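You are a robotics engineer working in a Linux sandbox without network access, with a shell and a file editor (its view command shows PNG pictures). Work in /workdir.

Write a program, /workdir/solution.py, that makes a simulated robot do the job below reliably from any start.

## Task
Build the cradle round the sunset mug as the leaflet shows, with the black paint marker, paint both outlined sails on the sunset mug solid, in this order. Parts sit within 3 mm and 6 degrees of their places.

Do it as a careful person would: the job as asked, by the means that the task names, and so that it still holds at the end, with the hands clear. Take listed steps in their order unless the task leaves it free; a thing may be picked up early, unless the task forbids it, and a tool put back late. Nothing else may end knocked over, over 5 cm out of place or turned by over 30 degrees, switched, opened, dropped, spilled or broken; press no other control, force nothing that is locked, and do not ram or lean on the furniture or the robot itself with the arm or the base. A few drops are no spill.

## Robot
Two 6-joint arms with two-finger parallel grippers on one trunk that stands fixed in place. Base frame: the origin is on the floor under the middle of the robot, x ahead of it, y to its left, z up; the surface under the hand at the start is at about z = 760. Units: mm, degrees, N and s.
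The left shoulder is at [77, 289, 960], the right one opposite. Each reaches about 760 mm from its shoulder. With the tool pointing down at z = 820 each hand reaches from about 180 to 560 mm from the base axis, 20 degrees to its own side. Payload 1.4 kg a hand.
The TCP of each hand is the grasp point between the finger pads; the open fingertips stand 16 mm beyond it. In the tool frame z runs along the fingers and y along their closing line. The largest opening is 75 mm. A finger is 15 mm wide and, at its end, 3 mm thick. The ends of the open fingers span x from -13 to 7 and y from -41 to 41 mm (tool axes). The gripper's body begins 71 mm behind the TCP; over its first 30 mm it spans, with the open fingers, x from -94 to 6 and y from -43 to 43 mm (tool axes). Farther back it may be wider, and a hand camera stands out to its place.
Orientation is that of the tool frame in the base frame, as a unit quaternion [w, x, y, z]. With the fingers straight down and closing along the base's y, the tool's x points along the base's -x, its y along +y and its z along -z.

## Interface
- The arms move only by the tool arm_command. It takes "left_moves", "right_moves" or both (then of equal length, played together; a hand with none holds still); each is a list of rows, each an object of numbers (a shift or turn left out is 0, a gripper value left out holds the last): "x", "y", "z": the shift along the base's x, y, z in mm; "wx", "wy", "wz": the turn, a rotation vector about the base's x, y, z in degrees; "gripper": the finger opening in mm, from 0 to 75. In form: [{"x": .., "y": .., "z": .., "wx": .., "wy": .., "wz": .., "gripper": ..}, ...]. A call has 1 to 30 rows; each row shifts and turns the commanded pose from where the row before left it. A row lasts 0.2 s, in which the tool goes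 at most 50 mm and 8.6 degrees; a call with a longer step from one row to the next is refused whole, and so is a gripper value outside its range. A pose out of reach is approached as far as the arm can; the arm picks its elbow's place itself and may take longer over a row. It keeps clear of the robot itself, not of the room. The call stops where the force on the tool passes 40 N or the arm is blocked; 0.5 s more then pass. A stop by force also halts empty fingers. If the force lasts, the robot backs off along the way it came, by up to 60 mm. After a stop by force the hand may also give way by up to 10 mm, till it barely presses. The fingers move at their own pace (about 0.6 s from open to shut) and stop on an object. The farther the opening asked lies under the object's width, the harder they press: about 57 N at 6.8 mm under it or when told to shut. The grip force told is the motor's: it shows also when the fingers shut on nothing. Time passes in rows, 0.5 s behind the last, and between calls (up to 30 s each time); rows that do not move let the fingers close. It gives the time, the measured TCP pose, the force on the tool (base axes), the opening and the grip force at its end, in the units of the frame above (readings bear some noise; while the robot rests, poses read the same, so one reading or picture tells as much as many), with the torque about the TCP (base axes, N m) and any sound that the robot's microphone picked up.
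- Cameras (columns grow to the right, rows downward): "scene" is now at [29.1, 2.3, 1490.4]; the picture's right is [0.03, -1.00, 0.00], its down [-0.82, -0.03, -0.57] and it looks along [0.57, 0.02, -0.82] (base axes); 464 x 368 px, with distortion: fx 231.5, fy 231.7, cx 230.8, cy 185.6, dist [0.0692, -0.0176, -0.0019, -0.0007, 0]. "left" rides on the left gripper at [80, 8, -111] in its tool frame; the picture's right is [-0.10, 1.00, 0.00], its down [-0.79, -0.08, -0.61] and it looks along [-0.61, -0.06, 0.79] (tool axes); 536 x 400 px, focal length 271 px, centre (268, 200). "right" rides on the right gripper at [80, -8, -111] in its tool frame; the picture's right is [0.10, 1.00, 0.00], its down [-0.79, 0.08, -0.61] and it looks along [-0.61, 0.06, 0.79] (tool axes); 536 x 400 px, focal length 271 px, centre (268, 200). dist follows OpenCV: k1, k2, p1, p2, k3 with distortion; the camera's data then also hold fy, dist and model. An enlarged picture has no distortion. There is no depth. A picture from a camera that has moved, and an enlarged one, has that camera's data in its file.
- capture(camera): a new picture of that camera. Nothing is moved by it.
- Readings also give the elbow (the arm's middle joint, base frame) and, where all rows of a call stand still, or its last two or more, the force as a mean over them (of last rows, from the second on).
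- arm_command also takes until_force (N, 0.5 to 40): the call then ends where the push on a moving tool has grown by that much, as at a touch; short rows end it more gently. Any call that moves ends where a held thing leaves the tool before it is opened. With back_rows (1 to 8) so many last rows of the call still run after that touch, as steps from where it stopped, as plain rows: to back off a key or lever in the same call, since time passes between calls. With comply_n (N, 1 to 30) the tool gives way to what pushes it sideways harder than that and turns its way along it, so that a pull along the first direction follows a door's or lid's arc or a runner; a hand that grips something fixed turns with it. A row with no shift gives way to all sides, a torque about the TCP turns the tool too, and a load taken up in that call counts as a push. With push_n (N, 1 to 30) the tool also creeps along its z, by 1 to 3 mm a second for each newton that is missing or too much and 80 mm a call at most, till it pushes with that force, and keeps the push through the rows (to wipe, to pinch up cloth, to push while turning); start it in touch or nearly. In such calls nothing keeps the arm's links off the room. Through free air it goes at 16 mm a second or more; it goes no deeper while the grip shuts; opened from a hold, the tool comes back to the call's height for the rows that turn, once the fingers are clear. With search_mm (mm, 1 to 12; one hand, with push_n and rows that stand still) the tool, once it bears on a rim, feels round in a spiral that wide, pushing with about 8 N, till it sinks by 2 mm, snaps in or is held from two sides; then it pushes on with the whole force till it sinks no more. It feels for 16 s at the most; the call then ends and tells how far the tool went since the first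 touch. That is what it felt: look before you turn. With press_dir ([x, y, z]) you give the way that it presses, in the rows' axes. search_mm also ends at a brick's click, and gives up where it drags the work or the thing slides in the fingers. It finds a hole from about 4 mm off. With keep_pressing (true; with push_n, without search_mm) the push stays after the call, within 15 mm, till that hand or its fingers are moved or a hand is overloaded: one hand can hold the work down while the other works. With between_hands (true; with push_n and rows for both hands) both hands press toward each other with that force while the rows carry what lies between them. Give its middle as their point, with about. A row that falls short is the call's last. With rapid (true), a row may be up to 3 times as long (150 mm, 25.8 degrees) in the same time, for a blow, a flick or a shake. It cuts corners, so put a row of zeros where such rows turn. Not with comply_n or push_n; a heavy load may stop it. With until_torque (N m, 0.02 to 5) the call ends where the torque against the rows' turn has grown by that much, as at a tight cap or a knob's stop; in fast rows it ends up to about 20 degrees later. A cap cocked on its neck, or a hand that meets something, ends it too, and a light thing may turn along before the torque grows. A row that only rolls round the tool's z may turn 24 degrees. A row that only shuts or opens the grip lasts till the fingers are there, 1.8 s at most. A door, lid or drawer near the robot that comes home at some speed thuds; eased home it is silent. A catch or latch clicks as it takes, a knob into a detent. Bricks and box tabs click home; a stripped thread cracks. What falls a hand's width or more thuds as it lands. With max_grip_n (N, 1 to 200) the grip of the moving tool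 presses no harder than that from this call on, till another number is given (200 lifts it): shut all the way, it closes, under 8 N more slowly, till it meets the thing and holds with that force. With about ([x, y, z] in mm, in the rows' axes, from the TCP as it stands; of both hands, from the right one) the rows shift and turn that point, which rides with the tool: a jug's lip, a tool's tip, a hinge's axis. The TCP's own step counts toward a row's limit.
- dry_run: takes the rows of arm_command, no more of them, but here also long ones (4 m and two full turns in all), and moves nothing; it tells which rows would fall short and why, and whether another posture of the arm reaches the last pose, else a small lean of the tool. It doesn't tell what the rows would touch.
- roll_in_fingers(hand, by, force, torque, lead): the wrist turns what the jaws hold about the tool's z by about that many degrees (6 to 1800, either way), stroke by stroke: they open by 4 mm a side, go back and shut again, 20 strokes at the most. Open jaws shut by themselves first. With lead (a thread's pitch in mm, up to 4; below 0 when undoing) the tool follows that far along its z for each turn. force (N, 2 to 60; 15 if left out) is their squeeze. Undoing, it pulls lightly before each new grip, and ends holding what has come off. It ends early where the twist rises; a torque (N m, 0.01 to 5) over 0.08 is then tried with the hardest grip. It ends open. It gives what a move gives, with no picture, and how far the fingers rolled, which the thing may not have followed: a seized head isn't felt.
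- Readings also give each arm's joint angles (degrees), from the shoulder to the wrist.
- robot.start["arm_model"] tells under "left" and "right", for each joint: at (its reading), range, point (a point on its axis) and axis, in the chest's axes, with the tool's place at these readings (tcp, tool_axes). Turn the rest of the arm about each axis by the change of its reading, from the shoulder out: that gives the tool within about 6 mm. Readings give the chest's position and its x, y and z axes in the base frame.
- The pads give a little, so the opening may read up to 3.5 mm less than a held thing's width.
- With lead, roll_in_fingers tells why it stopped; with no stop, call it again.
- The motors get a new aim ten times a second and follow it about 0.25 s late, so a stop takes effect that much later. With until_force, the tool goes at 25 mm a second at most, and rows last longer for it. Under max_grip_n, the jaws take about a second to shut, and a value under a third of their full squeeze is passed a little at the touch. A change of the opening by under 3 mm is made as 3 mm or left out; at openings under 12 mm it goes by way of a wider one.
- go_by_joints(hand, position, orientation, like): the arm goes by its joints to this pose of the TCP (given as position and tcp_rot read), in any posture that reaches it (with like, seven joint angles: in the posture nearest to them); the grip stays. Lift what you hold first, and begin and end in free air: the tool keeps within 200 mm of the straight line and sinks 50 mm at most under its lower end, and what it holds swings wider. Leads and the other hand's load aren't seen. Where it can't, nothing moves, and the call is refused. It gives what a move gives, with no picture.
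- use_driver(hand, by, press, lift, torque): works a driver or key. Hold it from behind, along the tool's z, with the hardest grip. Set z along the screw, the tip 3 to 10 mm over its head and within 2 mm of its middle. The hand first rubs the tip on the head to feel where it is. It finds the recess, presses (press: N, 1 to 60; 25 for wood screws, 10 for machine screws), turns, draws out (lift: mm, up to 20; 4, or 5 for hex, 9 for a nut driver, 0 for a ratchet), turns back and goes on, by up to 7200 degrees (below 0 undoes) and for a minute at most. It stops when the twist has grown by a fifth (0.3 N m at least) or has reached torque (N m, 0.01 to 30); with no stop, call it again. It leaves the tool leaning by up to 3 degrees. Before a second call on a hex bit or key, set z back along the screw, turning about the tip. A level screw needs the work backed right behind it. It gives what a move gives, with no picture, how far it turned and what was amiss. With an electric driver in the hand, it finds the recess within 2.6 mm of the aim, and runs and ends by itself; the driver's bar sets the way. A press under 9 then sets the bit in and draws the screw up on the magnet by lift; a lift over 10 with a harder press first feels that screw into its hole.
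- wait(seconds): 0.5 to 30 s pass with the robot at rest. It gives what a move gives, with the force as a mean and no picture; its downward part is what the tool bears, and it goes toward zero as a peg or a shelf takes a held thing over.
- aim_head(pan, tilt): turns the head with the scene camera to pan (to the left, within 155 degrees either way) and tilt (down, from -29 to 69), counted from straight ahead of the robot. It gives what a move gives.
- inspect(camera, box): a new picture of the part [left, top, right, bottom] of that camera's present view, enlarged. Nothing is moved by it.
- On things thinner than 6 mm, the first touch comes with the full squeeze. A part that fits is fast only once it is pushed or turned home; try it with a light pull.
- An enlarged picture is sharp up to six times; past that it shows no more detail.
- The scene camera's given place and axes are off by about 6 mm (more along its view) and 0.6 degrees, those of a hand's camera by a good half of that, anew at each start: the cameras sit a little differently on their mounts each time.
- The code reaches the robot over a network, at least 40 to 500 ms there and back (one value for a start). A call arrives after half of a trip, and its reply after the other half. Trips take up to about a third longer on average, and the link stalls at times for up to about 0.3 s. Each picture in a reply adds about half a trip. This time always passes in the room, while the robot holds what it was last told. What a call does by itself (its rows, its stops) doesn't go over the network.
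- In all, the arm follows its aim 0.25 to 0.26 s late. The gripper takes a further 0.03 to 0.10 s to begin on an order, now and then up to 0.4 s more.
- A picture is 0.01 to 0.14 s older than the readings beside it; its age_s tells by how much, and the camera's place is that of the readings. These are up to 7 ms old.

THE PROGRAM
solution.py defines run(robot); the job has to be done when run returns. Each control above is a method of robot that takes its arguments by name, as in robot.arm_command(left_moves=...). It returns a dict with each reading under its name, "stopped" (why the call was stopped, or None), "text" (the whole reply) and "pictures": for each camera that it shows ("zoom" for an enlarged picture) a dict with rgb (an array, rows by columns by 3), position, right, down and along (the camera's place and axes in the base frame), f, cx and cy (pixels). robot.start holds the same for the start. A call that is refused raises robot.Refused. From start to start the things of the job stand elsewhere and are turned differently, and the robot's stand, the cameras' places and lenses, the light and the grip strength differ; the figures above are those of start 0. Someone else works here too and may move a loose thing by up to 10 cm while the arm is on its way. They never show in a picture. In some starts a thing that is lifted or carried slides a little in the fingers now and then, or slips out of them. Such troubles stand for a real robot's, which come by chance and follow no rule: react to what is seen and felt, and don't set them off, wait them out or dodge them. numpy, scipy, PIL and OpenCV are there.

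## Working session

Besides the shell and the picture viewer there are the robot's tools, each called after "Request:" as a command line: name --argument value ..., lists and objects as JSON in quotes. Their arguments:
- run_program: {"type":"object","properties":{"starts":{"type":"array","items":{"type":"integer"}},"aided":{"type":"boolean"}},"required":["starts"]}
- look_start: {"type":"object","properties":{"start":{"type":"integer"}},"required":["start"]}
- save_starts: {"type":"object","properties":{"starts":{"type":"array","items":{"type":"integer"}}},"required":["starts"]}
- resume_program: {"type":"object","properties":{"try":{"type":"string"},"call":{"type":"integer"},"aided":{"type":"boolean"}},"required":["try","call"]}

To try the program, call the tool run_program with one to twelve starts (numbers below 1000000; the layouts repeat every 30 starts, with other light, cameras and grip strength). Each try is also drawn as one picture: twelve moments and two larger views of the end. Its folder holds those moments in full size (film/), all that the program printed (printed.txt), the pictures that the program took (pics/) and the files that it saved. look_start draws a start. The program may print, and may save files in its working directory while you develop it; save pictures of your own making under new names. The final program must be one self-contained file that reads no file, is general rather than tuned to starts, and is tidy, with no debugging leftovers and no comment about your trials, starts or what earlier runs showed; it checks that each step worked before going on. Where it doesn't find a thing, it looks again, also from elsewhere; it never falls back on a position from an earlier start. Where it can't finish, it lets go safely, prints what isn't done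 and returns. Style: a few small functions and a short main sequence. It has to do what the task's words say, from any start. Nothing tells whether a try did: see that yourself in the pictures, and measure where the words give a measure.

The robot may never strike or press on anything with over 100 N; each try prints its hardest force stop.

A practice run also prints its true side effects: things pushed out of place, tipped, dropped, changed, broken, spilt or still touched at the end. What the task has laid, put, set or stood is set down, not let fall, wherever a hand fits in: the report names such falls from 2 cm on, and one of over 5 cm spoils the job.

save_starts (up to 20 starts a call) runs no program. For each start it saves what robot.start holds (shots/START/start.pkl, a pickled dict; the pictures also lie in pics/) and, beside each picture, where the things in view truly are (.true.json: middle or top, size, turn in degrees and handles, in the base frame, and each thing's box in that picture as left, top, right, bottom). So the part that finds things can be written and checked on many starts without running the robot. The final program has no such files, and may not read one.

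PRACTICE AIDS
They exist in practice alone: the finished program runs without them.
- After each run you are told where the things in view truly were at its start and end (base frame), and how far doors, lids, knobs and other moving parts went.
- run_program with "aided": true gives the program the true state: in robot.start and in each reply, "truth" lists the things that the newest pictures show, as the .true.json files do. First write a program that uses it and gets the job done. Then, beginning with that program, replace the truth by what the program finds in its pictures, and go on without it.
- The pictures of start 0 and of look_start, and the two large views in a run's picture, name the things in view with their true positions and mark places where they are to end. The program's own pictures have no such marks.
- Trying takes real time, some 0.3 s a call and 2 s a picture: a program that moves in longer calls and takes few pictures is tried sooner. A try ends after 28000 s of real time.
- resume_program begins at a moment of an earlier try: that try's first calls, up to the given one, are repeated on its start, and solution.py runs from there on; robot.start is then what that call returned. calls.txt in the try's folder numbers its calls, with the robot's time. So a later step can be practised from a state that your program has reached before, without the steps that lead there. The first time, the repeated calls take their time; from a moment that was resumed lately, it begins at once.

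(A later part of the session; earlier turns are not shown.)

```bash
cd /workdir && cat src/s1_geom.py src/s2_shapes.py src/s3_vision.py
```

```text
"""Builds the mug cradle as its leaflet shows, then paints the mug's two sails solid.

Things are found by fitting their shapes to pictures: roughly in the head camera, exactly in the
camera of the hand that works on them. Lengths are in mm, angles in degrees, poses 4 x 4 matrices.
"""
from collections import namedtuple
from contextlib import suppress
from itertools import product

import cv2
import numpy as np
from numpy.linalg import inv, norm
from scipy.spatial import ConvexHull
from scipy.spatial.transform import Rotation

TABLE = 760.0
SIDE = {"left": 1, "right": -1}
X, Y, Z = np.eye(3)
SIGHT = np.array([-.58, 0, .81])  # from a hand's camera to its TCP, in the tool's axes


class Setback(Exception):
    """A step did not work out; it may after a fresh look."""


# ---------------------------------------------------------------- poses

def shift(*p):
    T = np.eye(4)
    T[:3, 3] = np.ravel(p)
    return T


def turn(axes, *angles):
    """Turns about the moving axes, one after the other."""
    T = np.eye(4)
    for axis, angle in zip(axes, np.radians(angles)):
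        i, j = {"x": (1, 2), "y": (2, 0), "z": (0, 1)}[axis]
        c, s = np.cos(angle), np.sin(angle)
        T[:, [i, j]] = T[:, [i, j]] @ ((c, -s), (s, c))
    return T


def frame(y, z, origin=(0, 0, 0)):
    T = shift(origin)
    T[:3, :3] = np.c_[np.cross(y, z), y, z]
    return T


def spot(T):
    return T[..., :3, 3]


def moved_to(T, p):
    return shift(p - spot(T)) @ T


def apply(T, points):
    return np.asarray(points, float) @ T[:3, :3].T + T[:3, 3]


def unit(v):
    return v / np.maximum(norm(v, axis=-1, keepdims=True), 1e-9)


def gap(A, B):
    """The shift and rotation vector that take pose B to pose A."""
    return np.r_[spot(A) - spot(B), Rotation.from_matrix(A[:3, :3] @ B[:3, :3].T).as_rotvec(degrees=True)]


def nudge(T, step):
    out = shift(spot(T) + step[:3])
    out[:3, :3] = Rotation.from_rotvec(step[3:], degrees=True).as_matrix() @ T[:3, :3]
    return out


def between(A, B, count):
    return [nudge(A, gap(B, A) * k / count) for k in range(1, count + 1)]


def yaws(step):
    return np.array([turn("z", a) for a in np.arange(0, 360, step)])


# ---------------------------------------------------------------- shapes

Solid = namedtuple("Solid", "corners planes paint")
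Grip = namedtuple("Grip", "pick hold width cost")  # the tool in a thing's frame, before and after lifting it
HANDLE = [50 * X + r * turn("y", np.clip(105 - 15 * k, -95, 95))[:3, 0] for k, r in
          enumerate((30.8, 31.5, 33.1, 33.5, 33, 31.8, 30.3, 29.1, 29, 29.8, 31.4, 33.3, 34.5, 34.2, 33.6))]


def ring(r, at, n=24):
    a = np.arange(n) * 2 * np.pi / n
    return np.c_[r * np.cos(a), r * np.sin(a), 0 * a] + at


def rect(w, h, at, r=0):
    corners = np.array([(1, 1, 0), (-1, 1, 0), (-1, -1, 0), (1, -1, 0)]) * (w / 2 - r, h / 2 - r, 0) + at
    return np.vstack([np.roll(ring(r, c, 12), -3 * k, 0)[:4] for k, c in enumerate(corners)]) if r else corners


def block(w, h, z0, z1, x=0, y=0):
    return [rect(w, h, (x, y, z)) for z in (z0, z1)]


def cushion(w, h, z0, z1, r):
    arc = [(r - r * np.cos(a), r * np.sin(a) + .05) for a in np.radians([0, 30, 60, 90])]
    levels = [(z0 + d, k) for d, k in arc] + [(z1 - d, k) for d, k in arc[::-1]]
    return [rect(w - 2 * (r - k), h - 2 * (r - k), (0, 0, z), k) for z, k in levels]


def lathe(profile, n=24):
    return [ring(r, (0, 0, z), n) for r, z in profile]


def solids_of(loft, paint):
    """A loft (a stack of outlines) as convex pieces; paint is one for all, or one for each piece."""
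    hulls = [ConvexHull(np.vstack(pair)) for pair in zip(loft, loft[1:])]
    if isinstance(paint, str):
        whole = ConvexHull(np.vstack(loft))
        hulls = [whole] if whole.volume < 1.001 * sum(h.volume for h in hulls) else hulls
        paint = [paint] * len(hulls)
    return [Solid(h.points[h.vertices], np.unique(h.equations.round(4), axis=0), p.split()[0]) for h, p in zip(hulls, paint)]


def edges_of(loft):
    """Rows of: both ends, the normals of the faces to the right and left, and whether the edge is sharp."""
    a = np.array(loft, float)
    b = np.roll(a, -1, 1)
    walls = unit(np.cross(b[1:] - a[:-1], a[1:] - b[:-1]))
    first, last = (unit(np.cross(a[k], b[k]).sum(0)) + 0 * a[:1] for k in (0, -1))
    faces = np.vstack([-first, walls, last])
    rows = np.vstack([np.dstack(e).reshape(-1, 12) for e in
                      ((a, b, faces[:-1], faces[1:]), (a[:-1], a[1:], walls, np.roll(walls, 1, 1)))])
    return np.c_[rows, (rows[:, 6:9] * rows[:, 9:]).sum(1) < .6]


def border(line, normals, paints):
    """A line on a surface as edges, with the paints to its right."""
    normals = (normals + 0 * line)[1:]
    return np.c_[line[:-1], line[1:], normals, normals, np.ones(len(normals))], paints.split()


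def hole(rim, paint):
    return border(np.vstack([rim, rim[0]]), Z, paint)


def along_edges(edges, step):
    """Evenly spaced points on edges, with their directions and their edges' last columns."""
    run = edges[:, 3:6] - edges[:, :3]
    ends = np.cumsum(norm(run, axis=1))
    at = np.arange(step / 2, ends[-1], step)
    i = np.searchsorted(ends, at)
    return np.c_[edges[i, 3:6] - unit(run[i]) * (ends[i] - at)[:, None], unit(run[i]), edges[i, -1]]


class Shape:
    """Painted lofts, and borders that show on their faces."""

    def __init__(self, lofts, borders=()):
        self.solids = [s for loft, paint in lofts for s in solids_of(loft, paint)]
        self.paints = sorted({s.paint for s in self.solids})
        groups = [(edges_of(loft), " ".join(np.unique(paint)).split()) for loft, paint in lofts] + list(borders)
        self.edges = np.vstack([np.c_[edges, np.full(len(edges), k)] for k, (edges, _) in enumerate(groups)])
        self.edge_paints = [paints for _, paints in groups]
        self.corners = np.vstack([s.corners for s in self.solids])
        self.low, self.high = self.corners.min(0), self.corners.max(0)
        self.radius = norm(self.corners, axis=1).max()
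        self.slop = 2 if "blue" in self.paints else .8

    def distance(self, points, enough=30):
        """How far the points lie outside, up to enough."""
        out = np.full(len(points), float(enough))
        near = np.flatnonzero(((points > self.low - enough) & (points < self.high + enough)).all(1))
        for part, solid in product(np.array_split(near, 1 + len(near) // 20000), self.solids):
            out[part] = np.minimum(out[part], (points[part] @ solid.planes[:, :3].T + solid.planes[:, 3]).max(1))
        return out

    def skin(self, step):
        """Points on the edges and faces, about step apart."""
        points = [self.corners, along_edges(self.edges, step / 2)[:, :3]]
        blend = np.array([w for w in product(range(13), repeat=3) if sum(w) == 12]) / 12
        points += [(blend @ s.corners[ConvexHull(s.corners).simplices]).reshape(-1, 3) for s in self.solids]
        points = np.vstack(points)
        return points[np.unique(np.floor(points / step), axis=0, return_index=True)[1]]

    def hides(self, eye, points, margin):
        hidden = np.zeros(len(points), bool)
        for solid in self.solids:
            rate = (points - eye) @ solid.planes[:, :3].T + 1e-9
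            at = (margin - solid.planes @ np.r_[eye, 1]) / rate
            hidden |= np.where(rate < 0, at, 0).max(1) < np.where(rate > 0, at, 1).min(1)
        return hidden

    def outline(self, eye, step):
        """Points on the edges that show from eye, each with a face in view to the right of its direction."""
        sight = eye - self.edges[:, :3]
        right, left = ((unit(sight) * self.edges[:, k:k + 3]).sum(1) for k in (6, 9))
        edges = self.edges.copy()
        edges[left > right, :6] = np.roll(edges[left > right, :6], 3, 1)
        outline = along_edges(edges[(right * left < 0) | (np.maximum(right, left) * edges[:, 12] > .2)], step)
        return outline[~self.hides(eye, outline[:, :3], -.15)]


def pinches(axis, width, points, depths=(5, 9, 12.5), angles=range(0, 360, 10)):
    """Grips that close along axis on these points; the shallower they are, the more they cost."""
    axis = unit(np.array(axis, float))
    ahead = -Z if abs(axis[2]) < .01 else -Y
    tools = [(frame(sign * axis, ahead, p) @ turn("y", a) @ shift(0, 0, -depth), depth)
             for sign, p, depth, a in product((1, -1), points, depths, angles)]
    return [Grip(T, T, width, (depth / 12) ** 4) for T, depth in tools]


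class Kind(Shape):
    """A shape with the ways it rests, the turns that leave it unchanged and the ways to hold it."""

    def __init__(self, name, lofts, borders=(), rests=((0, 0),), twins=yaws(360), grips=(), weight=0.):
        super().__init__(lofts, borders)
        self.name, self.twins, self.weight = name, np.array(twins), weight
        self.rests = [turn("xyz", *angles) for angles in rests]
        self.grips = Grip(*(np.array([g[k] for g in grips]) for k in range(4)))
        self.points = self.skin(6 + self.radius / 10)


def mug_lofts():
    foot = [(34.7 + 6.3 * np.sin(a), -41.2 - 6.3 * np.cos(a)) for a in np.radians([0, 30, 60, 90])]
    body = lathe(foot + [(41, -5), (41, 30), (41, 45.7), (40.4, 47.1), (39, 47.7)], 48)
    handle = [at + ring(1, 0, 12)[:, :2] @ (3.8 * unit(at - 50 * X), 6.6 * Y) for at in HANDLE]
    return [(body, ["white"] * 3 + ["blue", "sunset", "red", "blue", "blue"]), (handle, "blue")]


def mug_borders():
    """The foot ring, the lip, and the print's lower end, horizon and side."""
    out, around = (np.array([turn("z", a)[:3, 0] for a in np.linspace(end, 360 - end, 40)]) for end in (50, 0))
    return [border(35.8 * around - 47.5 * Z, -Z, "pale"), border(32.2 * around[::-1] - 47.5 * Z, -Z, "pale"),
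            border(41 * around[::-1] + 45.7 * Z, around[::-1], "blue"),
            border(39 * out[::-1] - 45.7 * Z, unit(out[::-1] - Z), "blue"), border(41 * out[:22] - 7.8 * Z, out[:22], "blue"),
            border(41 * out[0] + np.outer((-41, 45.7), Z), out[0], "blue sunset red amber")]


def handle_pinches():
    """Upright fingers get deepest on the sloping handle; it turns into line with them as it is lifted."""
    def rolled(tool, k, roll):
        return shift(HANDLE[k]) @ turn("z", roll) @ shift(-HANDLE[k]) @ tool
    return [Grip(rolled(g.pick, k, roll), rolled(g.hold, k, -3) @ shift(-3 * Z), 9, shallow + 3 * (7 - k) ** 2 + (a / 22) ** 4)
            for k, (roll, shallow), a in product((4, 5, 6, 7), ((0, 20), (13, 2), (21, 0)), range(-49, 50, 7))
            for g in pinches(np.cross(Y, HANDLE[k + 1] - HANDLE[k - 1]), 9, [HANDLE[k]], [10.5], [a])]


def peg_pinches():
    """Grips near the upper end, but none in which the hand's camera sees the peg end on."""
    return [Grip(g.pick @ shift(-aside * X), g.hold @ shift(-aside * X), 14, g.cost + aside / 3) for aside in (0, 2.5)
            for g in pinches(Y, 14, [(0, 0, 23)], (6, 12.5)) if g.hold[1, 1] > 0 and abs(g.hold[2, :3] @ SIGHT) < .95]


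def vee_lofts():
    def slab(low, high):
        return [[(x, -8, low(z)), (x, 8, low(z)), (x, 8, high(z)), (x, -8, high(z))] for x, z in ((-33, 22), (0, 0), (33, 22))]
    return [(slab(lambda z: -22, lambda z: z - 2.2), "brown"), (slab(lambda z: z - 2.2, lambda z: z), "amber brown")]


BASE = Kind("cradle base", [(block(146, 170, 4, 22), "amber")],
            [hole(rim + 22 * Z, "amber") for rim in
             (rect(17.6, 67.6, (-29, 7, 0)), rect(17.6, 67.6, (31, 7, 0)), rect(51.6, 25.6, (-12, -63, 0)),
              ring(7.8, (-56.8, 7, 0)), ring(7.8, (56.8, 7, 0)), ring(7.8, (-31, 64, 0)))],
            grips=pinches(Y, 9.2, [(-12, -80.4, 21)], [12], range(-40, 41, 10)) + pinches(X, 42.4, [(1, 3, 18.5)], [12], (-20, 0, 20)))
PAD_SOCKET = -153
BOARD = Kind("ware board", [(block(350, 100, 0, 10), "pale"), (block(120, 30, 9, 20, 105), "amber"),
                            (block(31, 60, 9, 20, PAD_SOCKET), "amber")])
MUG = Kind("sunset mug", mug_lofts(), mug_borders(), rests=[(90, 0, -26), (-90, 0, 26)], grips=handle_pinches(), weight=3.3)
PEG = Kind("stop peg", [(lathe([(6, -32), (7, -31), (7, 31), (6, 32)]), "red")], rests=[(0, 0), (90, 0)],
           twins=[turn("x", flip) @ T for flip in (0, 180) for T in yaws(15)], grips=peg_pinches())
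VEE = Kind("vee block", vee_lofts(), rests=[(0, 0), (90, 0), (0, 90), (180, 0)], twins=yaws(180),
           grips=pinches(X, 66, [(0, 0, 9)]) + pinches(Y, 16, [(0, 0, -6), (21, 0, 4)]))
REST = Kind("hand rest", [(block(24, 50, -33, 33), "brown")],
            [hole(rect(15.6, 37.6, 33 * Z), "brown"), border(rect(24, 50, 18 * Z)[[0, 1, 2, 3, 0]], (X, Y, -X, -Y, X), "brown")],
            rests=[(0, 0), (90, 0), (0, 90), (180, 0)], twins=yaws(180), weight=.5,
            grips=[g for axis, width in ((X, 24), (Y, 50)) for g in pinches(axis, width, [(0, 0, 21), (0, 0, -15)])])
PAD = Kind("cork pad", [(cushion(26, 54, -1, 11, 3), "amber"), (block(14, 36, -11, 0), "amber")],
           rests=[(0, 0), (0, 49), (0, 90), (180, 0)], twins=yaws(180),
           grips=pinches(Y, 54, [(0, 0, 5)]) + pinches(X, 26, [(0, 0, 5)]) + pinches(Z, 22, [(0, 0, 0)]))
MARKER = Kind("black paint marker",
              [(lathe([(5, -62), (6, -61), (6, 30.3)], 16), "black"),
               (lathe([(4.6, 29), (4.6, 41.5), (3.8, 41.8), (3.8, 47), (2.6, 47.3), (2.1, 57.4)], 16), "white"),
               (lathe([(1.5, 56.4), (1.5, 59), (1, 61.2), (.4, 62)], 16), "black")],
              rests=[(0, 90)], twins=yaws(180), grips=pinches(Y, 12, [(0, 0, 8)], [11], range(0, 360, 5)))

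# Each part's place on its host, how deep it sinks in, the side to come from and how far off it may end.
Step = namedtuple("Step", "kind host place depth away play", defaults=[4.5])
LEAFLET = [Step(VEE, BASE, shift(31, 7, 35) @ turn("z", 90), 9, (0, 0, 0)),
           Step(VEE, BASE, shift(-29, 7, 35) @ turn("z", 90), 9, (0, 0, 0)),
           Step(PEG, BASE, shift(-31, 64, 45), 9, (0, 10, 0)),
           Step(MUG, BASE, frame(Z, X, (0, 7, 84)), 0, (0, 0, 25), 9),
           Step(PEG, BASE, shift(56.8, 7, 45), 9, (30, 0, 0)),
           Step(PEG, BASE, shift(-56.8, 7, 45), 9, (-30, 0, 0)),
           Step(REST, BASE, shift(-12, -63, 46) @ turn("z", 90), 9, (0, -15, 0)),
           Step(PAD, REST, shift(0, 0, 36), 9, (0, -15, 0))]

FINGER = [rect(x1 - x0, thick, ((x0 + x1) / 2, thick / 2, z)) for z, x0, x1, thick in
          ((-71, -94, 8, 22), (-50, -94, 8, 22), (-34, -53, 7.5, 16), (-12, -32, 7, 7.5), (16, -6, 6.5, 2.8))]
WRIST = Shape([(loft, "black") for loft in (block(104, 96, -110, -62, -44), block(60, 60, -240, -110, -44),
                                            block(90, 30, -135, -119, 30), block(40, 46, -143, -103, 88))])
PLATE = Shape([(block(380, 900, 785, 878), "black")])


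def fingers(opening, levels=FINGER):
    right = [level + (0, opening / 2, 0) for level in levels]
    return Shape([(right, "black"), ([level[::-1] * (1, -1, 1) for level in right], "black")])


class Thing:
    """A shape somewhere; seat is the leaflet's step in which it was seen to sit."""

    def __init__(self, kind, pose, lost=False):
        self.kind, self.pose, self.lost, self.seat = kind, pose, lost, None

    @property
    def corners(self):
        return apply(self.pose, self.kind.corners)


# ---------------------------------------------------------------- pictures

# Each paint's range of hue, of saturation and of brightness, all from the logarithms of the colours.
PAINTS = {"pale": ((52, 85), (.09, .29), (-1, 9)), "amber": ((51.5, 68), (.3, .75), (-9, 9)),
          "brown": ((28, 51.5), (.17, .68), (-9, -.15)), "dusky": ((-15, 75), (.06, .68), (-9, -.55)),
          "red": ((-5, 28), (.55, 9), (-9, 9)), "pink": ((-15, 28), (.13, .55), (-9, 9)),
          "sunset": ((28, 88), (.55, 9), (-9, 9)), "blue": ((180, 230), (.25, 9), (-9, 9)),
          "black": ((-999, 999), (-9, .22), (-9, -.65)), "white": ((-999, 999), (-9, .1), (-.65, 9))}
FADED = {"brown": ("pink", "dusky"), "red": ("pink",)}  # what paints may look like in glare or shade


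def band(values, low, high, soft):
    return np.clip(np.minimum(values - low, high - values) / soft + .5, 0, 1)


def table_colour(rgb, limit=999):
    """The middle one of the light, greyish colours that stay under limit."""
    pixels = rgb.reshape(-1, 3)[::7].astype(np.float32) + 1
    pixels = pixels[pixels.max(1) < limit]
    grey = pixels[pixels.min(1) >= min(.8, (pixels.min(1) / (pixels.max(1) + 1)).max()) * pixels.max(1)]
    return np.median(grey[grey[:, 1] >= .7 * np.percentile(grey[:, 1], 85)], 0)


class View:
    """A picture, scaled so that the table is about 1, with its pinhole camera."""

    def __init__(self, image, pose, f, centre):
        self.image, self.pose, self.f, self.centre = image.astype(np.float32), pose, f, np.array(centre)
        self.eye, self.masks = spot(pose), {}
        self.light = cv2.GaussianBlur(self.image ** 2.2, (0, 0), .7)
        r, g, b = cv2.split(np.log(cv2.GaussianBlur(self.image, (0, 0), .8) + .04))
        self.tones = (np.degrees(np.arctan2(g - b, r - g)) + 60) % 360 - 60, np.hypot(r - g, g - b), r

    def paint(self, *names):
        """How surely each pixel shows one of these paints."""
        if names not in self.masks:
            masks = [[band(t, *limits, soft) for t, limits, soft in zip(self.tones, PAINTS[n], (5, .06, .2))] for n in names]
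            self.masks[names] = np.prod(masks, 1).sum(0).clip(0, 1).astype(np.float32)
        return self.masks[names]

    def faded(self, *names):
        return self.paint(*names, *(look for name in names for look in FADED.get(name, ())))

    def project(self, points):
        q = (points - self.eye) @ self.pose[:3, :3]
        return q[..., :2] / np.maximum(q[..., 2:], 5) * self.f + self.centre

    def ray(self, uv):
        flat = (np.asarray(uv) - self.centre) / self.f
        return flat @ self.pose[:3, :2].T + self.pose[:3, 2]

    def on_level(self, uv, z):
        ray = self.ray(uv)
        return self.eye + ray * (z - self.eye[2]) / ray[..., 2:]

    def inside(self, uv, margin=3):
        return ((uv > margin) & (uv < np.array(self.image.shape[1::-1]) - 1 - margin)).all(-1)

    def toward(self, point, pixel, size):
        """This picture as a small camera at the same place would see it, aimed at point."""
        ahead = unit(point - self.eye)
        pose = frame(unit(np.cross(ahead, self.pose[:3, 0])), ahead, self.eye)
        f, centre = norm(point - self.eye) / pixel, (size - 1) / 2
        rays = (np.dstack(np.meshgrid(range(size), range(size))) - centre) / f @ pose[:3, :2].T + ahead
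        smooth = cv2.GaussianBlur(self.image, (0, 0), .3 * self.f / f + .1)
        return View(sample(smooth, self.project(self.eye + 100 * rays)), pose, f, (centre, centre))

    def cover(self, things, paint=None, grow=1):
        """The pixels where the things show, or their parts of one paint."""
        mask = np.zeros(self.image.shape[:2], np.uint8)
        for thing in things:
            for solid in thing.kind.solids:
                if paint is None or solid.paint in (paint, "any"):
                    fill(mask, self.project(apply(thing.pose, solid.corners)), 1)
        return cv2.dilate(mask, disc(grow))


def picture_view(picture, pose=None, like=None):
    """A robot's picture as a View; like is a picture of the same camera that shows its colour cast."""
    if pose is None:
        ahead = unit(np.array(picture["along"]))
        pose = frame(unit(np.cross(ahead, picture["right"])), ahead, picture["position"])
    white = table_colour((like or picture)["rgb"], 240)
    rgb = picture["rgb"] * (white[1] / white)
    return View(rgb / max(table_colour(rgb)[1], np.percentile(rgb[..., 0], 70)), pose, picture["f"], (picture["cx"], picture["cy"]))


def enlarge(robot, camera, lens, points, margin):
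    """A new picture of the part of a camera's view that holds these points, given in its own frame."""
    size = np.array(lens["rgb"].shape[1::-1])
    low, high = ((points[:, :2] + m) / points[:, 2:].clip(20) * lens["f"] + (lens["cx"], lens["cy"]) for m in (-margin, margin))
    low, high = low.min(0).clip(0, size - 40), high.max(0).clip(40, size)
    if (high - low > .9 * size[0]).any():
        return robot.capture(camera=camera)["pictures"][camera]
    return robot.inspect(camera=camera, box=np.r_[low, high].astype(int).tolist())["pictures"]["zoom"]


def sample(image, uv):
    uv = uv.astype(np.float32)
    return cv2.remap(image, uv[..., 0], uv[..., 1], cv2.INTER_LINEAR, borderMode=cv2.BORDER_REPLICATE)


def disc(radius):
    return cv2.getStructuringElement(cv2.MORPH_ELLIPSE, (2 * radius + 1, 2 * radius + 1))


def fill(mask, uv, value):
    cv2.fillConvexPoly(mask, cv2.convexHull((uv.clip(-9000, 9000) * 8).astype(np.int32)), value, shift=3)


def shown_outline(shape, T, eye, step, others):
    outline = shape.outline(apply(inv(T), eye), step)
    for other in others:
        back, margin = inv(other.pose), -1 if other.kind in (BASE, BOARD) else 1
        outline = outline[~other.kind.hides(apply(back, eye), apply(back @ T, outline[:, :3]), margin)]
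    return outline


def edges_across(view, uv, normal, reach, paints, groups):
    """Offsets and strengths of the picture's edges along each normal that have the right paint behind them."""
    steps = np.arange(-reach - 3, reach + 4.)
    line = uv[:, None] + normal[:, None] * steps[:, None]
    light = sum(sample(view.light, line + side * normal[:, None, ::-1] * (1, -1)) for side in (-1.5, 0, 1.5)) / 3
    slope = norm(light[:, 3:-1] - light[:, 1:-3], axis=2)
    a, b, c = slope[:, :-2], slope[:, 1:-1], slope[:, 2:]
    offset = steps[3:-3] + np.clip(.5 * (a - c) / np.minimum(a - 2 * b + c, -1e-6), -.5, .5)
    tone = light ** .3
    strength = np.clip(norm(tone[:, 4:-2] - tone[:, 2:-4], axis=2) * 12 - .25, 0, 1)
    paint = sum(sample(view.faded(*paints[int(k)]), line) * (groups == k)[:, None] for k in np.unique(groups))
    return offset, strength * ((b >= a) & (b > c)) * (paint[:, :-6] * (1 - .4 * paint[:, 6:]) + .05)


def likely_steps(T, doubt, axes):
    """The nudges of T, as columns, that shift and turn it by doubt along and about these axes."""
    R = axes[:3, :3]
    return np.block([[R, np.radians(np.cross(R.T, spot(T) - spot(axes)).T)], [0 * R, R]]) * doubt


def fit(shape, start, view, slack, doubt, others=(), axes=None, guess=np.zeros(6)):
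    """Moves a shape onto the picture's edges from up to slack away, beginning guess times its doubt off.

    Returns the pose, and for each point of the outline whether an edge lies there."""
    steps = likely_steps(start, doubt, shift(spot(start)) if axes is None else axes)
    T, prior = nudge(start, steps @ guess), inv(steps @ steps.T)
    pixel = norm(spot(T) - view.eye) / view.f
    for reach in (np.geomspace(slack, shape.slop, 4) / pixel).clip(3).round():
        outline = shown_outline(shape, T, view.eye, 4 * pixel, others)
        points, runs, groups = np.hsplit(outline[view.inside(view.project(apply(T, outline[:, :3])))], (3, 6))
        if len(points) < 12:
            return start, np.zeros(1, bool)
        uv = view.project(apply(T, points))
        normal = unit(view.project(apply(T, points + .1 * runs)) - uv)[:, ::-1] * (1, -1)
        offset, strength = edges_across(view, uv, normal, reach, shape.edge_paints, groups[:, 0])
        for spread in reach * np.array([.6, .45, .3, .25]):
            seen = apply(T, points)
            q = apply(inv(view.pose), seen)
            miss = offset - ((view.project(seen) - uv) * normal).sum(1)[:, None]
            vote = strength * np.exp(-.5 * (miss / spread) ** 2)
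            votes = vote.sum(1)
            J = np.c_[normal, -(normal * q[:, :2]).sum(1) / q[:, 2]] * (view.f / q[:, 2:]) @ view.pose[:3, :3].T
            J = np.c_[J, np.radians(np.cross(seen - spot(T), J))]
            JW = J.T * votes / (votes + .15) / spread ** 2 * min(1, 80 / len(points))
            T = nudge(T, np.linalg.solve(JW @ J + prior, JW @ ((vote * miss).sum(1) / (votes + 1e-9)) - prior @ gap(T, start)))
    return T, votes > .1


def best_fit(shape, start, view, doubt, others, axes=None, tries=60):
    """Fits from wider and wider guesses till one is good; gives the share of edges found, and the pose."""
    best = (0, start)
    for k, guess in enumerate(np.random.default_rng(0).normal(size=(tries, 6)) * np.linspace(0, 3, tries)[:, None] ** .5):
        pose, hits = fit(shape, start, view, 2 + max(doubt[:3]) * (1 + k % 3), doubt, others, axes, guess)
        best = max(best, (hits.mean() - .004 * norm(gap(pose, start)), pose), key=lambda b: b[0])
        if best[0] > .88 - k / 200:
            break
    return best


def match_paints(kind, turns, view, near, slack, others):
    """For each turn of a kind: how well its paints fit the picture within slack of near, and on which ray."""
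    pixel, size = kind.radius / 22, 58
    play = int(slack / pixel) + 1
    small = view.toward(near, pixel, size + 2 * play)
    masks = {p: (.4 * small.paint(p) + .6 * small.faded(p), small.cover(others, p).astype(np.float32)) for p in kind.paints}
    own = np.dstack([mask * (1 - .5 * taken) for mask, taken in masks.values()])
    stray = sum(mask * (1 - taken) for p, (mask, taken) in masks.items() if p != "white")
    scores, rays = [], []
    for T in turns:
        T, labels = moved_to(T, near), np.zeros((size, size), np.uint8)
        placed = [(apply(T, s.corners), kind.paints.index(s.paint) + 1) for s in kind.solids]
        for corners, label in sorted(placed, key=lambda s: -norm(s[0].mean(0) - view.eye)):
            fill(labels, small.project(corners) - play, label)
        body = (labels > 0).astype(np.float32)
        layers = (labels[..., None] == 1 + np.arange(len(kind.paints))).astype(np.float32)
        around = cv2.matchTemplate(stray, cv2.dilate(body, disc(4)) - body, cv2.TM_CCORR)
        _, score, _, at = cv2.minMaxLoc(cv2.matchTemplate(own, layers, cv2.TM_CCORR) / (body.sum() + around))
        scores.append(score)
        rays.append(small.ray(small.centre + at - play))
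    return np.array(scores), unit(np.array(rays))


def best_distinct(kind, turns, scores, count):
    """Indices of the best scoring turns of a kind, no two of them alike."""
    scores, chosen = scores.copy(), []
    while len(chosen) < count and scores.max() > 0:
        chosen.append(scores.argmax())
        scores[np.einsum("aij,bij->ab", turns[:, :3, :3], (turns[chosen[-1]] @ kind.twins)[:, :3, :3]).max(1) > 2.8] = 0
    return chosen
```

```bash
cd /workdir && cat src/s4_arm.py src/s5_bench.py src/s6_plan.py
```

```text
# ---------------------------------------------------------------- arms

LINKS = [((0, 0, 0), "z", 0), ((20, 0, 0), "y", 0), ((0, 0, 264), "y", -90), ((245, 0, 60), "y", 0),
         ((74, 0, 0), "z", 0), ((0, 0, 0), "x", 0)]
JOINT_LOW, JOINT_HIGH = np.array([(-110, -80, 30, -82, -68, -113), (110, 110, 168, 84, 68, 113)])
GIVE = np.degrees(1 / np.array([80e3, 80e3, 80e3, 10e3, 10e3, 10e3]))  # degrees per N mm
BACKLASH = np.array([.17, 0, 0, 0, 0, 0])
RUN_UP = np.array([.9, .7, .7, .7, 1.5, 1.5])
FINGER_POINTS, WRIST_POINTS = Shape([(FINGER, "black")]).skin(11), WRIST.skin(24)
Leg = namedtuple("Leg", "joints pace push", defaults=(25, np.zeros(3)))


def hand_points(opening):
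    finger = FINGER_POINTS + (0, opening / 2, 0)
    return np.vstack([finger, finger * (1, -1, 1), WRIST_POINTS])


def pointing(point, bearing, tilt=0, roll=0):
    """The tool at point, turned from straight down by tilt toward bearing."""
    return shift(point) @ turn("zyzy", bearing, -tilt, roll, 180)


def rows_between(A, B, **extra):
    step = gap(B, A)
    count = int(max(norm(step[:3]) / 49, norm(step[3:]) / 8.5)) + 1
    return [dict(zip(("x", "y", "z", "wx", "wy", "wz"), (step / count).tolist()), **extra)] * count


def kalman(doubt, H, noise, surprise):
    """The change of a state that a surprising measurement calls for; shrinks its covariance in place."""
    gain = doubt @ H.T @ inv(H @ doubt @ H.T + np.diag(np.square(noise)))
    doubt -= gain @ H @ doubt
    return gain @ surprise


def solve_joints(T, mount):
    x, y, z = (T[..., :3, k] for k in range(3))
    wrist = spot(T) - 166.3 * z - 44 * x - mount
    out = unit(wrist * (1, 1, 0))
    across = np.cross(Z, out)
    pitch = np.arctan2(-z[..., 2], (z * out).sum(-1))
    r, h = (wrist * out).sum(-1) - 20 - 74 * np.cos(pitch), wrist[..., 2] + 74 * np.sin(pitch)
    upper, lower, span = 264, np.hypot(245, 60), np.hypot(r, h)
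    bend = np.arccos(np.clip((span ** 2 - upper ** 2 - lower ** 2) / (2 * upper * lower), -1, 1))
    shoulder = np.arctan2(r, h) - np.arctan2(lower * np.sin(bend), upper + lower * np.cos(bend))
    elbow = bend + np.arctan2(60, 245)
    return np.degrees(np.stack([np.arctan2(out[..., 1], out[..., 0]), shoulder, elbow, pitch - shoulder - elbow + np.pi / 2,
                                np.arcsin((z * across).sum(-1).clip(-1, 1)),
                                np.arctan2((x * across).sum(-1), (y * across).sum(-1))], -1))


class Arm:
    """One soft arm. It learns how far its shoulder and joints are from their readings (offset, zero)."""

    def __init__(self, robot, side):
        self.robot, self.side = robot, side
        self.shoulder = np.array([60, 300 * SIDE[side], 960])
        self.offset = self.calibrated_offset = np.zeros(3)
        self.zero, self.held, self.picked_at = np.zeros(6), None, None
        self.doubt = np.diag(np.square([8, 8, 4, .5, .6, .8, 2.5, 2.5, 2.5]))
        self.note(robot.start)
        self.friction, self.lean = np.array([.37, .55, .5, .35, .4, .4]), np.zeros(6)
        self.aim, self.drift = self.reading, np.zeros(6)
        self.unsure = np.diag(np.square([5, 5, 5, .6, .6, .6, .1, .2, .2, .15, .15, .15]))
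        self.lens = robot.start["pictures"][side]
        self.camera = inv(self.reading) @ picture_view(self.lens).pose
        tips, _ = fit(fingers(self.opening + .5, FINGER[3:]), np.eye(4), picture_view(self.lens, self.camera), 6, (3, 3, 3, .1, .1, .1))
        self.camera = inv(tips) @ self.camera

    def note(self, reply):
        self.reading = shift(reply[self.side + "_position"])
        self.reading[:3, :3] = Rotation.from_quat(np.roll(reply[self.side + "_tcp_rot"], -1)).as_matrix()
        self.opening, self.squeeze = reply[self.side + "_gripper_width"], reply[self.side + "_grip_force"]

    @property
    def pose(self):
        return self.pose_at(solve_joints(self.reading, self.shoulder) - BACKLASH * self.lean)

    def bearing(self, point):
        return np.degrees(np.arctan2(*(point - self.shoulder)[1::-1]))

    def joints(self, poses):
        return solve_joints(poses, self.shoulder + self.offset) - self.zero

    def chain(self, joints):
        """The reading at these joint angles, and each joint's place and axis."""
        T, places, axes = shift(self.shoulder), [], []
        for (link, axis, zero), angle in zip(LINKS, joints):
            T = T @ shift(link) @ turn(axis, angle + zero)
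            places.append(spot(T))
            axes.append(T[:3, "xyz".index(axis)])
        return T @ shift(166.3, 0, -44) @ turn("y", 90), np.array(places), np.array(axes)

    def pose_at(self, joints):
        return shift(self.offset) @ self.chain(joints + self.zero)[0]

    def jacobian(self, joints, point):
        _, places, axes = self.chain(joints)
        return np.c_[np.radians(np.cross(axes, point - places)), axes].T

    def calibrate(self, seen, known):
        """Updates offset and zero so that what the hand's camera has seen lies where it is known to be."""
        riding = inv(self.pose) @ seen
        H = np.c_[np.eye(6, 3), self.jacobian(self.joints(self.pose), spot(seen))]
        self.doubt += np.diag(np.square([1.5, 1.5, .8] + [.03] * 3 + [.1] * 3))
        self.zero = self.zero + kalman(self.doubt, H, [.1] * 3 + [.25] * 3, gap(known, seen))[3:]
        self.offset = self.calibrated_offset = self.offset + spot(known) - spot(self.pose @ riding)

    def strain(self, poses):
        """How awkward the poses are; infinite out of reach."""
        q = self.joints(poses)
        spare = np.minimum(q - JOINT_LOW, JOINT_HIGH - q)
        return np.where(spare.min(-1) > 0, np.exp(-spare.clip(0) / 8).sum(-1) + 3 * (1 + poses[..., 2, 2]), np.inf)

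    def steps(self, a, b, pace):
        apart = gap(self.chain(a)[0], self.chain(b)[0])
        return int(max(norm(apart[:3]), 6 * norm(apart[3:]), 6 * abs(a - b).max()) / pace) + 2

    def send(self, rows):
        for k in range(0, len(rows), 30):
            reply = self.robot.arm_command(**{self.side + "_moves": rows[k:k + 30]})
            self.note(reply)
            if reply["stopped"] or "short by" in reply["text"]:
                self.aim, self.drift = self.reading, np.zeros(6)
                raise Setback(f"the {self.side} arm {reply['stopped'] or 'fell short'}")

    def command_for(self, joints, push, laden):
        """The pose to ask for so that the arm gets to these joints against friction, its load and a push."""
        T, places, axes = self.chain(joints)
        torque = np.cross(spot(T) - places, push)
        if self.held and laden:
            torque += np.cross(spot(T @ self.held.pose) - places, self.held.kind.weight * Z)
        aim = nudge(self.chain(joints + self.lean * self.friction + GIVE * (torque * axes).sum(1))[0], self.drift)
        return self.chain(solve_joints(aim, self.shoulder).clip(JOINT_LOW - 2, JOINT_HIGH + 2))[0]

    def follow(self, *legs, laden=True, **gripper):
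        at, push, rows = self.joints(self.pose), np.zeros(3), []
        for leg in legs:
            start, more = at, []
            for share in np.sin(np.linspace(0, np.pi / 2, self.steps(start, leg.joints, leg.pace) + 1)[1:]) ** 2:
                last, at = at, start + share * (leg.joints - start)
                self.lean = np.clip(self.lean + (at - last) / .1, -1, 1)
                aim = self.command_for(at, push + min(1, 3 * share) * (leg.push - push), laden)
                more += rows_between(self.aim, aim, **gripper)
                self.aim = aim
            if len(rows) + len(more) > 30:
                self.send(rows)
                rows = []
            rows, push = rows + more, leg.push
        self.send(rows)

    def learn(self, wanted):
        """Updates drift and friction from where a move through free air came to rest."""
        H = np.c_[inv(self.jacobian(wanted, spot(self.reading))), np.diag(self.lean)]
        self.unsure += np.diag(np.square([.4, .4, .4, .04, .04, .04] + [.03] * 6))
        change = kalman(self.unsure, H, [.08, .15, .2, .2, .15, .2], (wanted - self.joints(self.pose)).clip(-2, 2))
        self.drift, self.friction = self.drift + change[:6], (self.friction + change[6:]).clip(0, 1.5)

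    def go(self, *poses, pace=8, **gripper):
        self.follow(*(Leg(self.joints(T), pace) for T in poses), **gripper)

    def press(self, pose, push):
        """Changes the command straight to one that pushes so at this pose."""
        last, self.aim = self.aim, self.command_for(self.joints(pose), push, True)
        self.send(rows_between(last, self.aim))

    def run_up(self, hover, goal):
        """Legs to goal by way of hover on which no joint turns back, so that friction acts alike each time."""
        a, b = self.joints(hover), self.joints(goal)
        return [Leg(a - RUN_UP * np.where(b - a < -.25, -1, 1) * np.where(abs(b - a) < .25, (1, 1, 1, 1, -1, 1), 1), 8), Leg(a, 6), Leg(b, 3)]

    def grip(self, opening):
        self.send([{"gripper": float(opening)}, {"x": 0}])

    def hiders(self):
        """What the hand itself puts into its camera's view."""
        return [Thing(fingers(self.opening), self.pose)]

    def look(self, points, margin):
        """A picture of these points with a margin round them, enlarged as far as that allows."""
        camera = self.pose @ self.camera
        picture = enlarge(self.robot, self.side, self.lens, apply(inv(camera), points), margin)
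        return picture_view(picture, camera, self.lens)


# ---------------------------------------------------------------- the table and what is on it

FLAT = (9, 9, .001, .001, .001, 9)


def table_map(views):
    """Joins enlarged pictures into one that looks straight down, with 1 mm pixels on the table."""
    eye = views[0].eye
    y, x = np.meshgrid(np.arange(600, -600, -1.), np.arange(840, 195, -1.))
    total, weight = np.zeros(x.shape + (3,)) + 1e-3, np.zeros(x.shape + (1,)) + 1e-3
    for view in views:
        uv = view.project(np.dstack([x, y, 0 * x + TABLE]))
        share = np.minimum(uv, np.array(view.image.shape[1::-1]) - 1 - uv).min(2, keepdims=True).clip(0, 30)
        total, weight = total + share * sample(view.image, uv), weight + share
    return View(total / weight, frame(-X, -Z, eye), eye[2] - TABLE, (600 - eye[1], 840 - eye[0]))


def possible_turns(kind):
    """The ways a kind can rest, or lean on something."""
    leans = [turn(axis, a) for axis in "xy" for a in range(20, 180, 20)] if kind in (REST, PAD) else []
    return [yaw @ T for T in kind.rests + leans for yaw in yaws(15 if kind.radius < 50 else 5)]


class Bench:
    """Where things are, as the head camera sees them."""

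    def __init__(self, robot):
        self.robot, self.view, self.clutter, self.decoys = robot, None, [], []
        self.things = [Thing(kind, shift(500, 0, TABLE), lost=True)
                       for kind in (BASE, BOARD, MUG, PEG, PEG, PEG, VEE, VEE, REST, PAD, MARKER)]

    def the(self, kind):
        return next(t for t in self.things if t.kind is kind)

    def but(self, *left_out):
        return [t for t in self.things if not t.lost and t not in left_out]

    def seats(self, kind):
        return [self.the(step.host).pose @ step.place for step in LEAFLET if step.kind is kind]

    def obstacles(self, *left_out):
        return self.but(*left_out) + self.clutter + [Thing(PLATE, np.eye(4))]

    def survey(self):
        """Pictures the whole table anew and finds everything in it."""
        lens = self.robot.capture(camera="scene")["pictures"]["scene"]
        back = inv(picture_view(lens).pose)
        tiles = [apply(back, rect(325, 400, (x, y, TABLE))) for x in (355, 680) for y in (-400, 0, 400)]
        self.take_stock(table_map([picture_view(enlarge(self.robot, "scene", lens, tile, 20)) for tile in tiles]))

    def take_stock(self, view):
        self.view = view
        for thing in sorted(self.things, key=lambda t: not t.lost):
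            if thing.lost or not self.recheck(thing):
                thing.lost, thing.seat = True, None
                self.search(thing)
        if not self.clutter and len(self.but()) == len(self.things):
            self.find_clutter()

    def put(self, thing, pose):
        """Notes a new pose; what sits in the base goes with it."""
        for rider in self.things if thing.kind is BASE else ():
            if rider.seat:
                rider.pose = pose @ inv(thing.pose) @ rider.pose
        thing.pose, thing.lost = pose, False

    def recheck(self, thing):
        """Whether a thing still lies about where it did; less is asked of the cradle, where one part hides another."""
        pose, hits = fit(thing.kind, thing.pose, self.view, 5, FLAT, self.but(thing))
        if hits.mean() > .55 and not thing.seat:
            self.put(thing, pose)
        built = thing.seat or thing.kind is BASE and any(t.seat for t in self.things)
        hidden = len(hits) < .5 * len(shown_outline(thing.kind, pose, self.view.eye, 4.5, []))
        return hidden or hits.mean() > (.3 if built else .55)

    def rested(self, kind, T, ray):
        """The pose on this ray of the head camera at which the shape just touches what is under it."""
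        for place in self.seats(kind):
            there = moved_to(T, self.view.eye + ray * (place[2, 3] - self.view.eye[2]) / ray[2])
            if norm(spot(there) - spot(place)) < 14 and norm(abs(T[2, :3]) - abs(place[2, :3])) < .25:
                return there
        slabs = [t for t in self.but() if t.kind in (BASE, BOARD) and kind.radius < 70]
        for height in range(24):
            level = TABLE + height - apply(T, kind.corners)[:, 2].min() + T[2, 3]
            T = moved_to(T, self.view.eye + ray * (level - self.view.eye[2]) / ray[2])
            inside = [(apply(inv(s.pose) @ T, kind.points), s.kind.solids[0].corners.max(0)) for s in slabs]
            if not any((abs(p) < top - (3, 3, .4)).all(1).any() for p, top in inside):
                break
        return T

    def unlikely(self, thing, place):
        """Counts against places far from where a thing was or belongs, and those where a hand did not find it."""
        homes = [thing.pose] + [self.the(BOARD).pose @ shift(PAD_SOCKET * X)] * (thing.kind is PAD)
        return min(norm(place - spot(T)) for T in homes) / 1500 + sum(.15 for t, p in self.decoys if t is thing and norm(p - place) < 30)

    def likely_places(self, thing, others):
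        """The middles of the patches that have about this thing's paints and size."""
        view, kind = self.view, thing.kind
        mask = sum(view.paint(p) * (1 - .6 * view.cover(others, p, 3)) for p in kind.paints if p != "white")
        mask = cv2.resize(mask, None, fx=.25, fy=.25, interpolation=cv2.INTER_AREA)
        size = np.median(kind.high - kind.low) / 10 + 1
        blobs = cv2.GaussianBlur(mask, (0, 0), size) - .7 * cv2.GaussianBlur(mask, (0, 0), 2 * size)
        v, u = np.nonzero((blobs == cv2.dilate(blobs, disc(int(size) + 1))) & (blobs > .04))
        places = view.on_level(np.c_[u, v] * 4 + 1.5, TABLE + 20)
        return places[np.argsort([self.unlikely(thing, p) for p in places] - blobs[v, u])[:6]]

    def settle(self, thing, T, doubt=FLAT):
        """Fits a thing near this pose; the score is the share of its edges found, less if it cuts into another."""
        kind, others = thing.kind, self.but(thing)
        T, hits = max((fit(kind, T, self.view, slack + kind.radius / 12, doubt, others) for slack in (3, 9)), key=lambda f: f[1].mean())
        cuts = any(kind.distance(apply(inv(T) @ t.pose, t.kind.points)).min() < -4 for t in others if t.kind.radius < 50)
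        return T, hits.mean() - .4 * cuts

    def search(self, thing):
        """Looks for a lost thing in all the ways it can rest."""
        kind, others, best = thing.kind, self.but(thing) + self.clutter, (.4, None)
        turns = np.array(possible_turns(kind) + self.seats(kind))
        for place in self.likely_places(thing, others):
            scores, rays = match_paints(kind, turns, self.view, place, .6 * kind.radius, others)
            scores -= .07 * (abs(turns[:, 2, :3]).max(1) < .99)
            for k in best_distinct(kind, turns, scores - .31, 7):
                score = scores[k] - self.unlikely(thing, place)
                if score + .5 > best[0]:
                    T, edges = self.settle(thing, self.rested(kind, turns[k], rays[k]))
                    best = max(best, (score + .5 * edges, T), key=lambda b: b[0])
        if best[1] is not None:
            self.put(thing, best[1])

    def find_clutter(self):
        """Everything else on the table, as upright prisms."""
        view = self.view
        shade = cv2.GaussianBlur((view.tones[2] * 100 + 200).clip(0, 200).astype(np.uint8), (0, 0), .8)
        mask = (cv2.Canny(shade, 14, 30, L2gradient=True) > 0) | (view.paint("white") < .5)
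        mask = cv2.morphologyEx(mask * (1 - view.cover(self.things, grow=10)), cv2.MORPH_CLOSE, disc(11))
        ground = view.on_level(np.dstack(np.meshgrid(*map(range, mask.shape[::-1]))), TABLE)
        shadows = view.cover(self.things, grow=22)
        for height in (14, 58):
            foot = cv2.morphologyEx(mask & sample(mask, view.project(ground + .8 * height * Z)), cv2.MORPH_OPEN, disc(height // 4 + 1))
            for contour in cv2.findContours(foot, cv2.RETR_EXTERNAL, cv2.CHAIN_APPROX_SIMPLE)[0]:
                rim = cv2.approxPolyDP(cv2.convexHull(contour), 1, True)[:, 0]
                if len(rim) > 2 and not shadows[tuple(rim.mean(0).astype(int)[::-1])]:
                    rim = view.on_level(rim, TABLE)
                    self.clutter.append(Thing(Shape([([rim, rim + height * Z], "any")]), np.eye(4)))


# ---------------------------------------------------------------- planning

Plan = namedtuple("Plan", "cost arm thing grip put final")
HOVER, SET_DOWN_COST = 14, 3
MARKER_PLACE, SPARE_PLACES = (330, -510), [(310, 0), (330, 300)]
WORK_REACH = 330
BASE_MARKS = np.vstack([rect(146, 170, 22 * Z), ring(80, 22 * Z, 4)])


def room(poses, points, obstacles, enough=30):
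    """For each pose, how far each of its points is from the nearest obstacle."""
    placed = (points @ poses[:, :3, :3].transpose(0, 2, 1) + spot(poses)[:, None]).reshape(-1, 3)
    free = np.full(len(placed), float(enough))
    low, high = placed.min(0) - enough, placed.max(0) + enough
    for other in obstacles:
        if (other.corners.max(0) > low).all() and (other.corners.min(0) < high).all():
            free = np.minimum(free, other.kind.distance(apply(inv(other.pose), placed), enough))
    return free.reshape(len(poses), -1)


def heights(poses, points):
    return poses[:, 2, :3] @ points.T + poses[:, 2, 3:] - TABLE


def tool_costs(arm, poses, openings, obstacles, thin=1):
    """Strain plus a cost for being cramped; infinite where the hand would hit something."""
    costs, openings = arm.strain(poses).ravel(), np.broadcast_to(openings, poses.shape[:-2]).ravel()
    flat = poses.reshape(-1, 4, 4)
    for opening in np.unique(openings):
        points = hand_points(min(opening, 75))
        play = np.minimum(.03 * norm(points - (0, 0, 16), axis=1), 6)
        index = np.flatnonzero((costs < 4) & (openings == opening))
        for part in np.array_split(index, 1 + len(index) // 1500):
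            free = (heights(flat[part], points) - play + np.where(points[:, 2] > 0, 8, 2)).min(1)
            free[heights(flat[part], np.array([(-5.5, 0, 16), (6.5, 0, 16)])).min(1) < -2.5] = -1
            if (free > 0).any():
                around = (room(flat[part[free > 0]], points[::thin], obstacles, 20) - play[::thin]).min(1)
                free[free > 0] = np.minimum(free[free > 0] + 3, around)
            costs[part] += np.where(free > 0, 2.5 * np.exp(-free.clip(0) / 3), np.inf)
    return np.where(arm.strain(flat) < 4, costs, np.inf).reshape(poses.shape[:-2])


def grip_costs(arms, kind, tools, obstacles, way_out=35 * Z, thin=1):
    """For each row of tool poses, one for each grip of a kind: their costs with the first arm, then with the next."""
    return np.hstack([tool_costs(arm, tools, kind.grips.width + 12, obstacles, thin) + kind.grips.cost / 2 +
                      arm.strain(shift(way_out) @ tools) / 9 for arm in arms])


def blindness(cameras, mark, things):
    """For each pose of a hand's camera, whether it fails to see the mark."""
    q = np.einsum("nij,ni->nj", cameras[:, :3, :3], mark - spot(cameras))
    blind = (abs(q[:, :2]) > q[:, 2:] * (.95, .7)).any(1)
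    for thing in things:
        blind |= thing.kind.hides(apply(inv(thing.pose), mark), apply(inv(thing.pose), spot(cameras)), 0)
    return blind


def seat_costs(arms, bench, thing, step):
    """The cost of seating a thing with each hold, and the pose it would then get. Only the last arm seats."""
    kind, base = thing.kind, bench.the(BASE)
    places = bench.the(step.host).pose @ step.place @ kind.twins
    tools = places[:, None] @ kind.grips.hold
    costs = grip_costs(arms[-1:], kind, tools, bench.obstacles(thing), base.pose[:3, :3] @ step.away + (step.depth + HOVER + 10) * Z)
    possible, others = np.isfinite(costs), bench.but(thing, base)
    cameras = tools[possible] @ arms[-1].camera
    costs[possible] += blindness(cameras, spot(places[0]), others)
    for mark in apply(base.pose, BASE_MARKS):
        costs[possible] += .25 * blindness(cameras, mark, others + [Thing(kind, places[0])])
    costs = np.pad(costs, ((0, 0), (costs.shape[1], 0)), constant_values=np.inf)
    return 2 * costs.min(0), places[costs.argmin(0)]


def free_spot(bench, thing, liked):
    """A clear place on the table near the liked one."""
    spots = np.array([shift(x, y, TABLE + 5) for x in range(270, 520, 20) for y in range(-540, 460, 20)])
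    free = room(spots, np.zeros((1, 3)), bench.obstacles(thing), 70 + thing.kind.radius)[:, 0]
    return spot(spots[np.argmax(free - .3 * norm(spot(spots)[:, :2] - liked, axis=1))]) - 5 * Z


def resting_poses(bench, thing):
    """Poses in which a thing can be set down."""
    kind = thing.kind
    places = [free_spot(bench, thing, liked) for liked in ([MARKER_PLACE] if kind is MARKER else SPARE_PLACES)]
    return np.array([shift(place - apply(rest, kind.corners)[:, 2].min() * Z) @ yaw @ rest
                     for place, rest, yaw in product(places, kind.rests, yaws(120 if kind is PEG else 30))])


def plan_move(arms, bench, thing, final_costs, places, first=None, by_table=True, direct=True):
    """The first pick and put of the cheapest way to get a thing into a hold with a finite final cost."""
    kind, grips, obstacles = thing.kind, thing.kind.grips, bench.obstacles(thing)
    picks = grip_costs(arms, kind, (thing.pose @ kind.twins)[:, None] @ grips.pick, obstacles)
    picks += np.repeat([0 if first in (None, arm) else SET_DOWN_COST for arm in arms], len(grips.pick))
    onward, final = final_costs, np.full(len(final_costs), direct)
    if by_table and not (direct and (picks + final_costs).min() < SET_DOWN_COST + final_costs.min() + 1):
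        rests = resting_poses(bench, thing)[:, None] @ kind.twins
        puts, repicks = (np.array([grip_costs(arms, kind, poses[:, None] @ tools, obstacles, thin=4) for poses in rests])
                         for tools in (grips.hold, grips.pick))
        for _ in range(4):
            by_rest = puts.min(1) + SET_DOWN_COST + (repicks.min(1) + onward).min(1, keepdims=True)
            onward = np.minimum(final_costs, by_rest.min(0))
        final &= final_costs <= onward
        onward, rest = np.where(final, final_costs, by_rest.min(0)), by_rest.argmin(0)
        places = np.where(final[:, None, None], places, rests[rest, puts.argmin(1)[rest, range(len(rest))]])
    twin, hold = np.unravel_index((picks + onward).argmin(), picks.shape)
    hand, k = divmod(hold, len(grips.pick))
    grip = Grip(kind.twins[twin] @ grips.pick[k], kind.twins[twin] @ grips.hold[k], grips.width[k], grips.cost[k])
    return Plan(picks[twin, hold] + onward[hold], arms[hand], thing, grip, places[hold] @ inv(kind.twins[twin]), final[hold])


def raised(arm, joints, height):
    """Joint angles that put the tool higher: straight up where the arm can, else by its shoulder."""
    higher = shift(height * Z) @ arm.pose_at(joints)
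    if np.isfinite(arm.strain(higher)):
        return arm.joints(higher)
    return joints - (0, np.degrees(height / norm(spot(higher) - arm.shoulder)), 0, 0, 0, 0)


def spare_room(arm, route, points, obstacles):
    """By how much a route keeps more than a safe distance; near its ends it need not beat them."""
    poses = np.array([arm.pose_at(q) for a, b in zip(route, route[1:]) for q in np.linspace(a, b, arm.steps(a, b, 14))])
    free = np.minimum(room(poses, points, obstacles, 20), heights(poses, points)).min(1)
    wanted = [free[end] - 1 + .12 * norm(spot(poses) - spot(poses[end]), axis=1) - 2 for end in (0, -1)]
    return (free - np.minimum(14, np.minimum(*wanted))).min()


def travel(arm, bench, goal, **gripper):
    """Goes to a pose on the lowest route that is clear of everything."""
    start, end = arm.joints(arm.pose), arm.joints(goal)
    points = hand_points(max(arm.opening, gripper.get("gripper", 0)))
    if arm.held:
        points = np.vstack([points, apply(arm.held.pose, arm.held.kind.points)])
    best = (-6, None)
    for up, down in sorted(product((0, 25, 55, 90, 130, 170), repeat=2), key=lambda lifts: sum(lifts) + max(lifts)):
        route = [start] + [raised(arm, q, lift) for q, lift in ((start, up), (end, down)) if lift] + [end]
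        best = max(best, (spare_room(arm, route, points, bench.obstacles()), route), key=lambda b: b[0])
        if best[0] > 0:
            break
    if best[1] is None:
        raise Setback(f"no clear way for the {arm.side} hand")
    arm.follow(*(Leg(q, 18 if arm.held else 28) for q in best[1][1:]), **gripper)
    arm.learn(end)


def work_place(arm, bearing):
    """A pose of the base in which the arm reaches all seats: the mug will lie across its reach."""
    return shift(*arm.shoulder[:2], TABLE) @ turn("z", bearing) @ shift(WORK_REACH * X) @ turn("z", 90)


def drag_route(arm, bench, tool, turning):
    """Poses through which the base turns into a clear work place, or the end of one stroke toward it."""
    base, obstacles = bench.the(BASE), bench.obstacles(bench.the(BASE))
    points = np.vstack([BASE.points, apply(tool, hand_points(10)[::4])])
    bearings = np.arange(-20, 21, 2)
    ends = np.array([work_place(arm, b) for b in bearings])
    end = ends[np.argmax(room(ends, points, obstacles, 60).min(1) - abs(bearings))]
    end, best = end if turning else moved_to(base.pose, spot(end) + 30 * X), (0, None)
    for aside in range(-60, 61, 15):
        via = shift(aside * Y) @ between(base.pose, end, 2)[0]
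        poses = np.array(between(base.pose, via, 14) + between(via, end, 14))
        if np.isfinite(arm.strain(poses @ tool)).all():
            free = room(poses, points, obstacles, 45).min(1)
            stroke = poses[abs(norm(spot(poses) - spot(base.pose), axis=1) - 70).argmin()]
            best = max(best, (free.min() + free.mean() / 3 - abs(aside) / 20, [via, end] if turning else [stroke]), key=lambda b: b[0])
    if best[1] is None:
        raise Setback("no clear way for the cradle base")
    return best[1]
```

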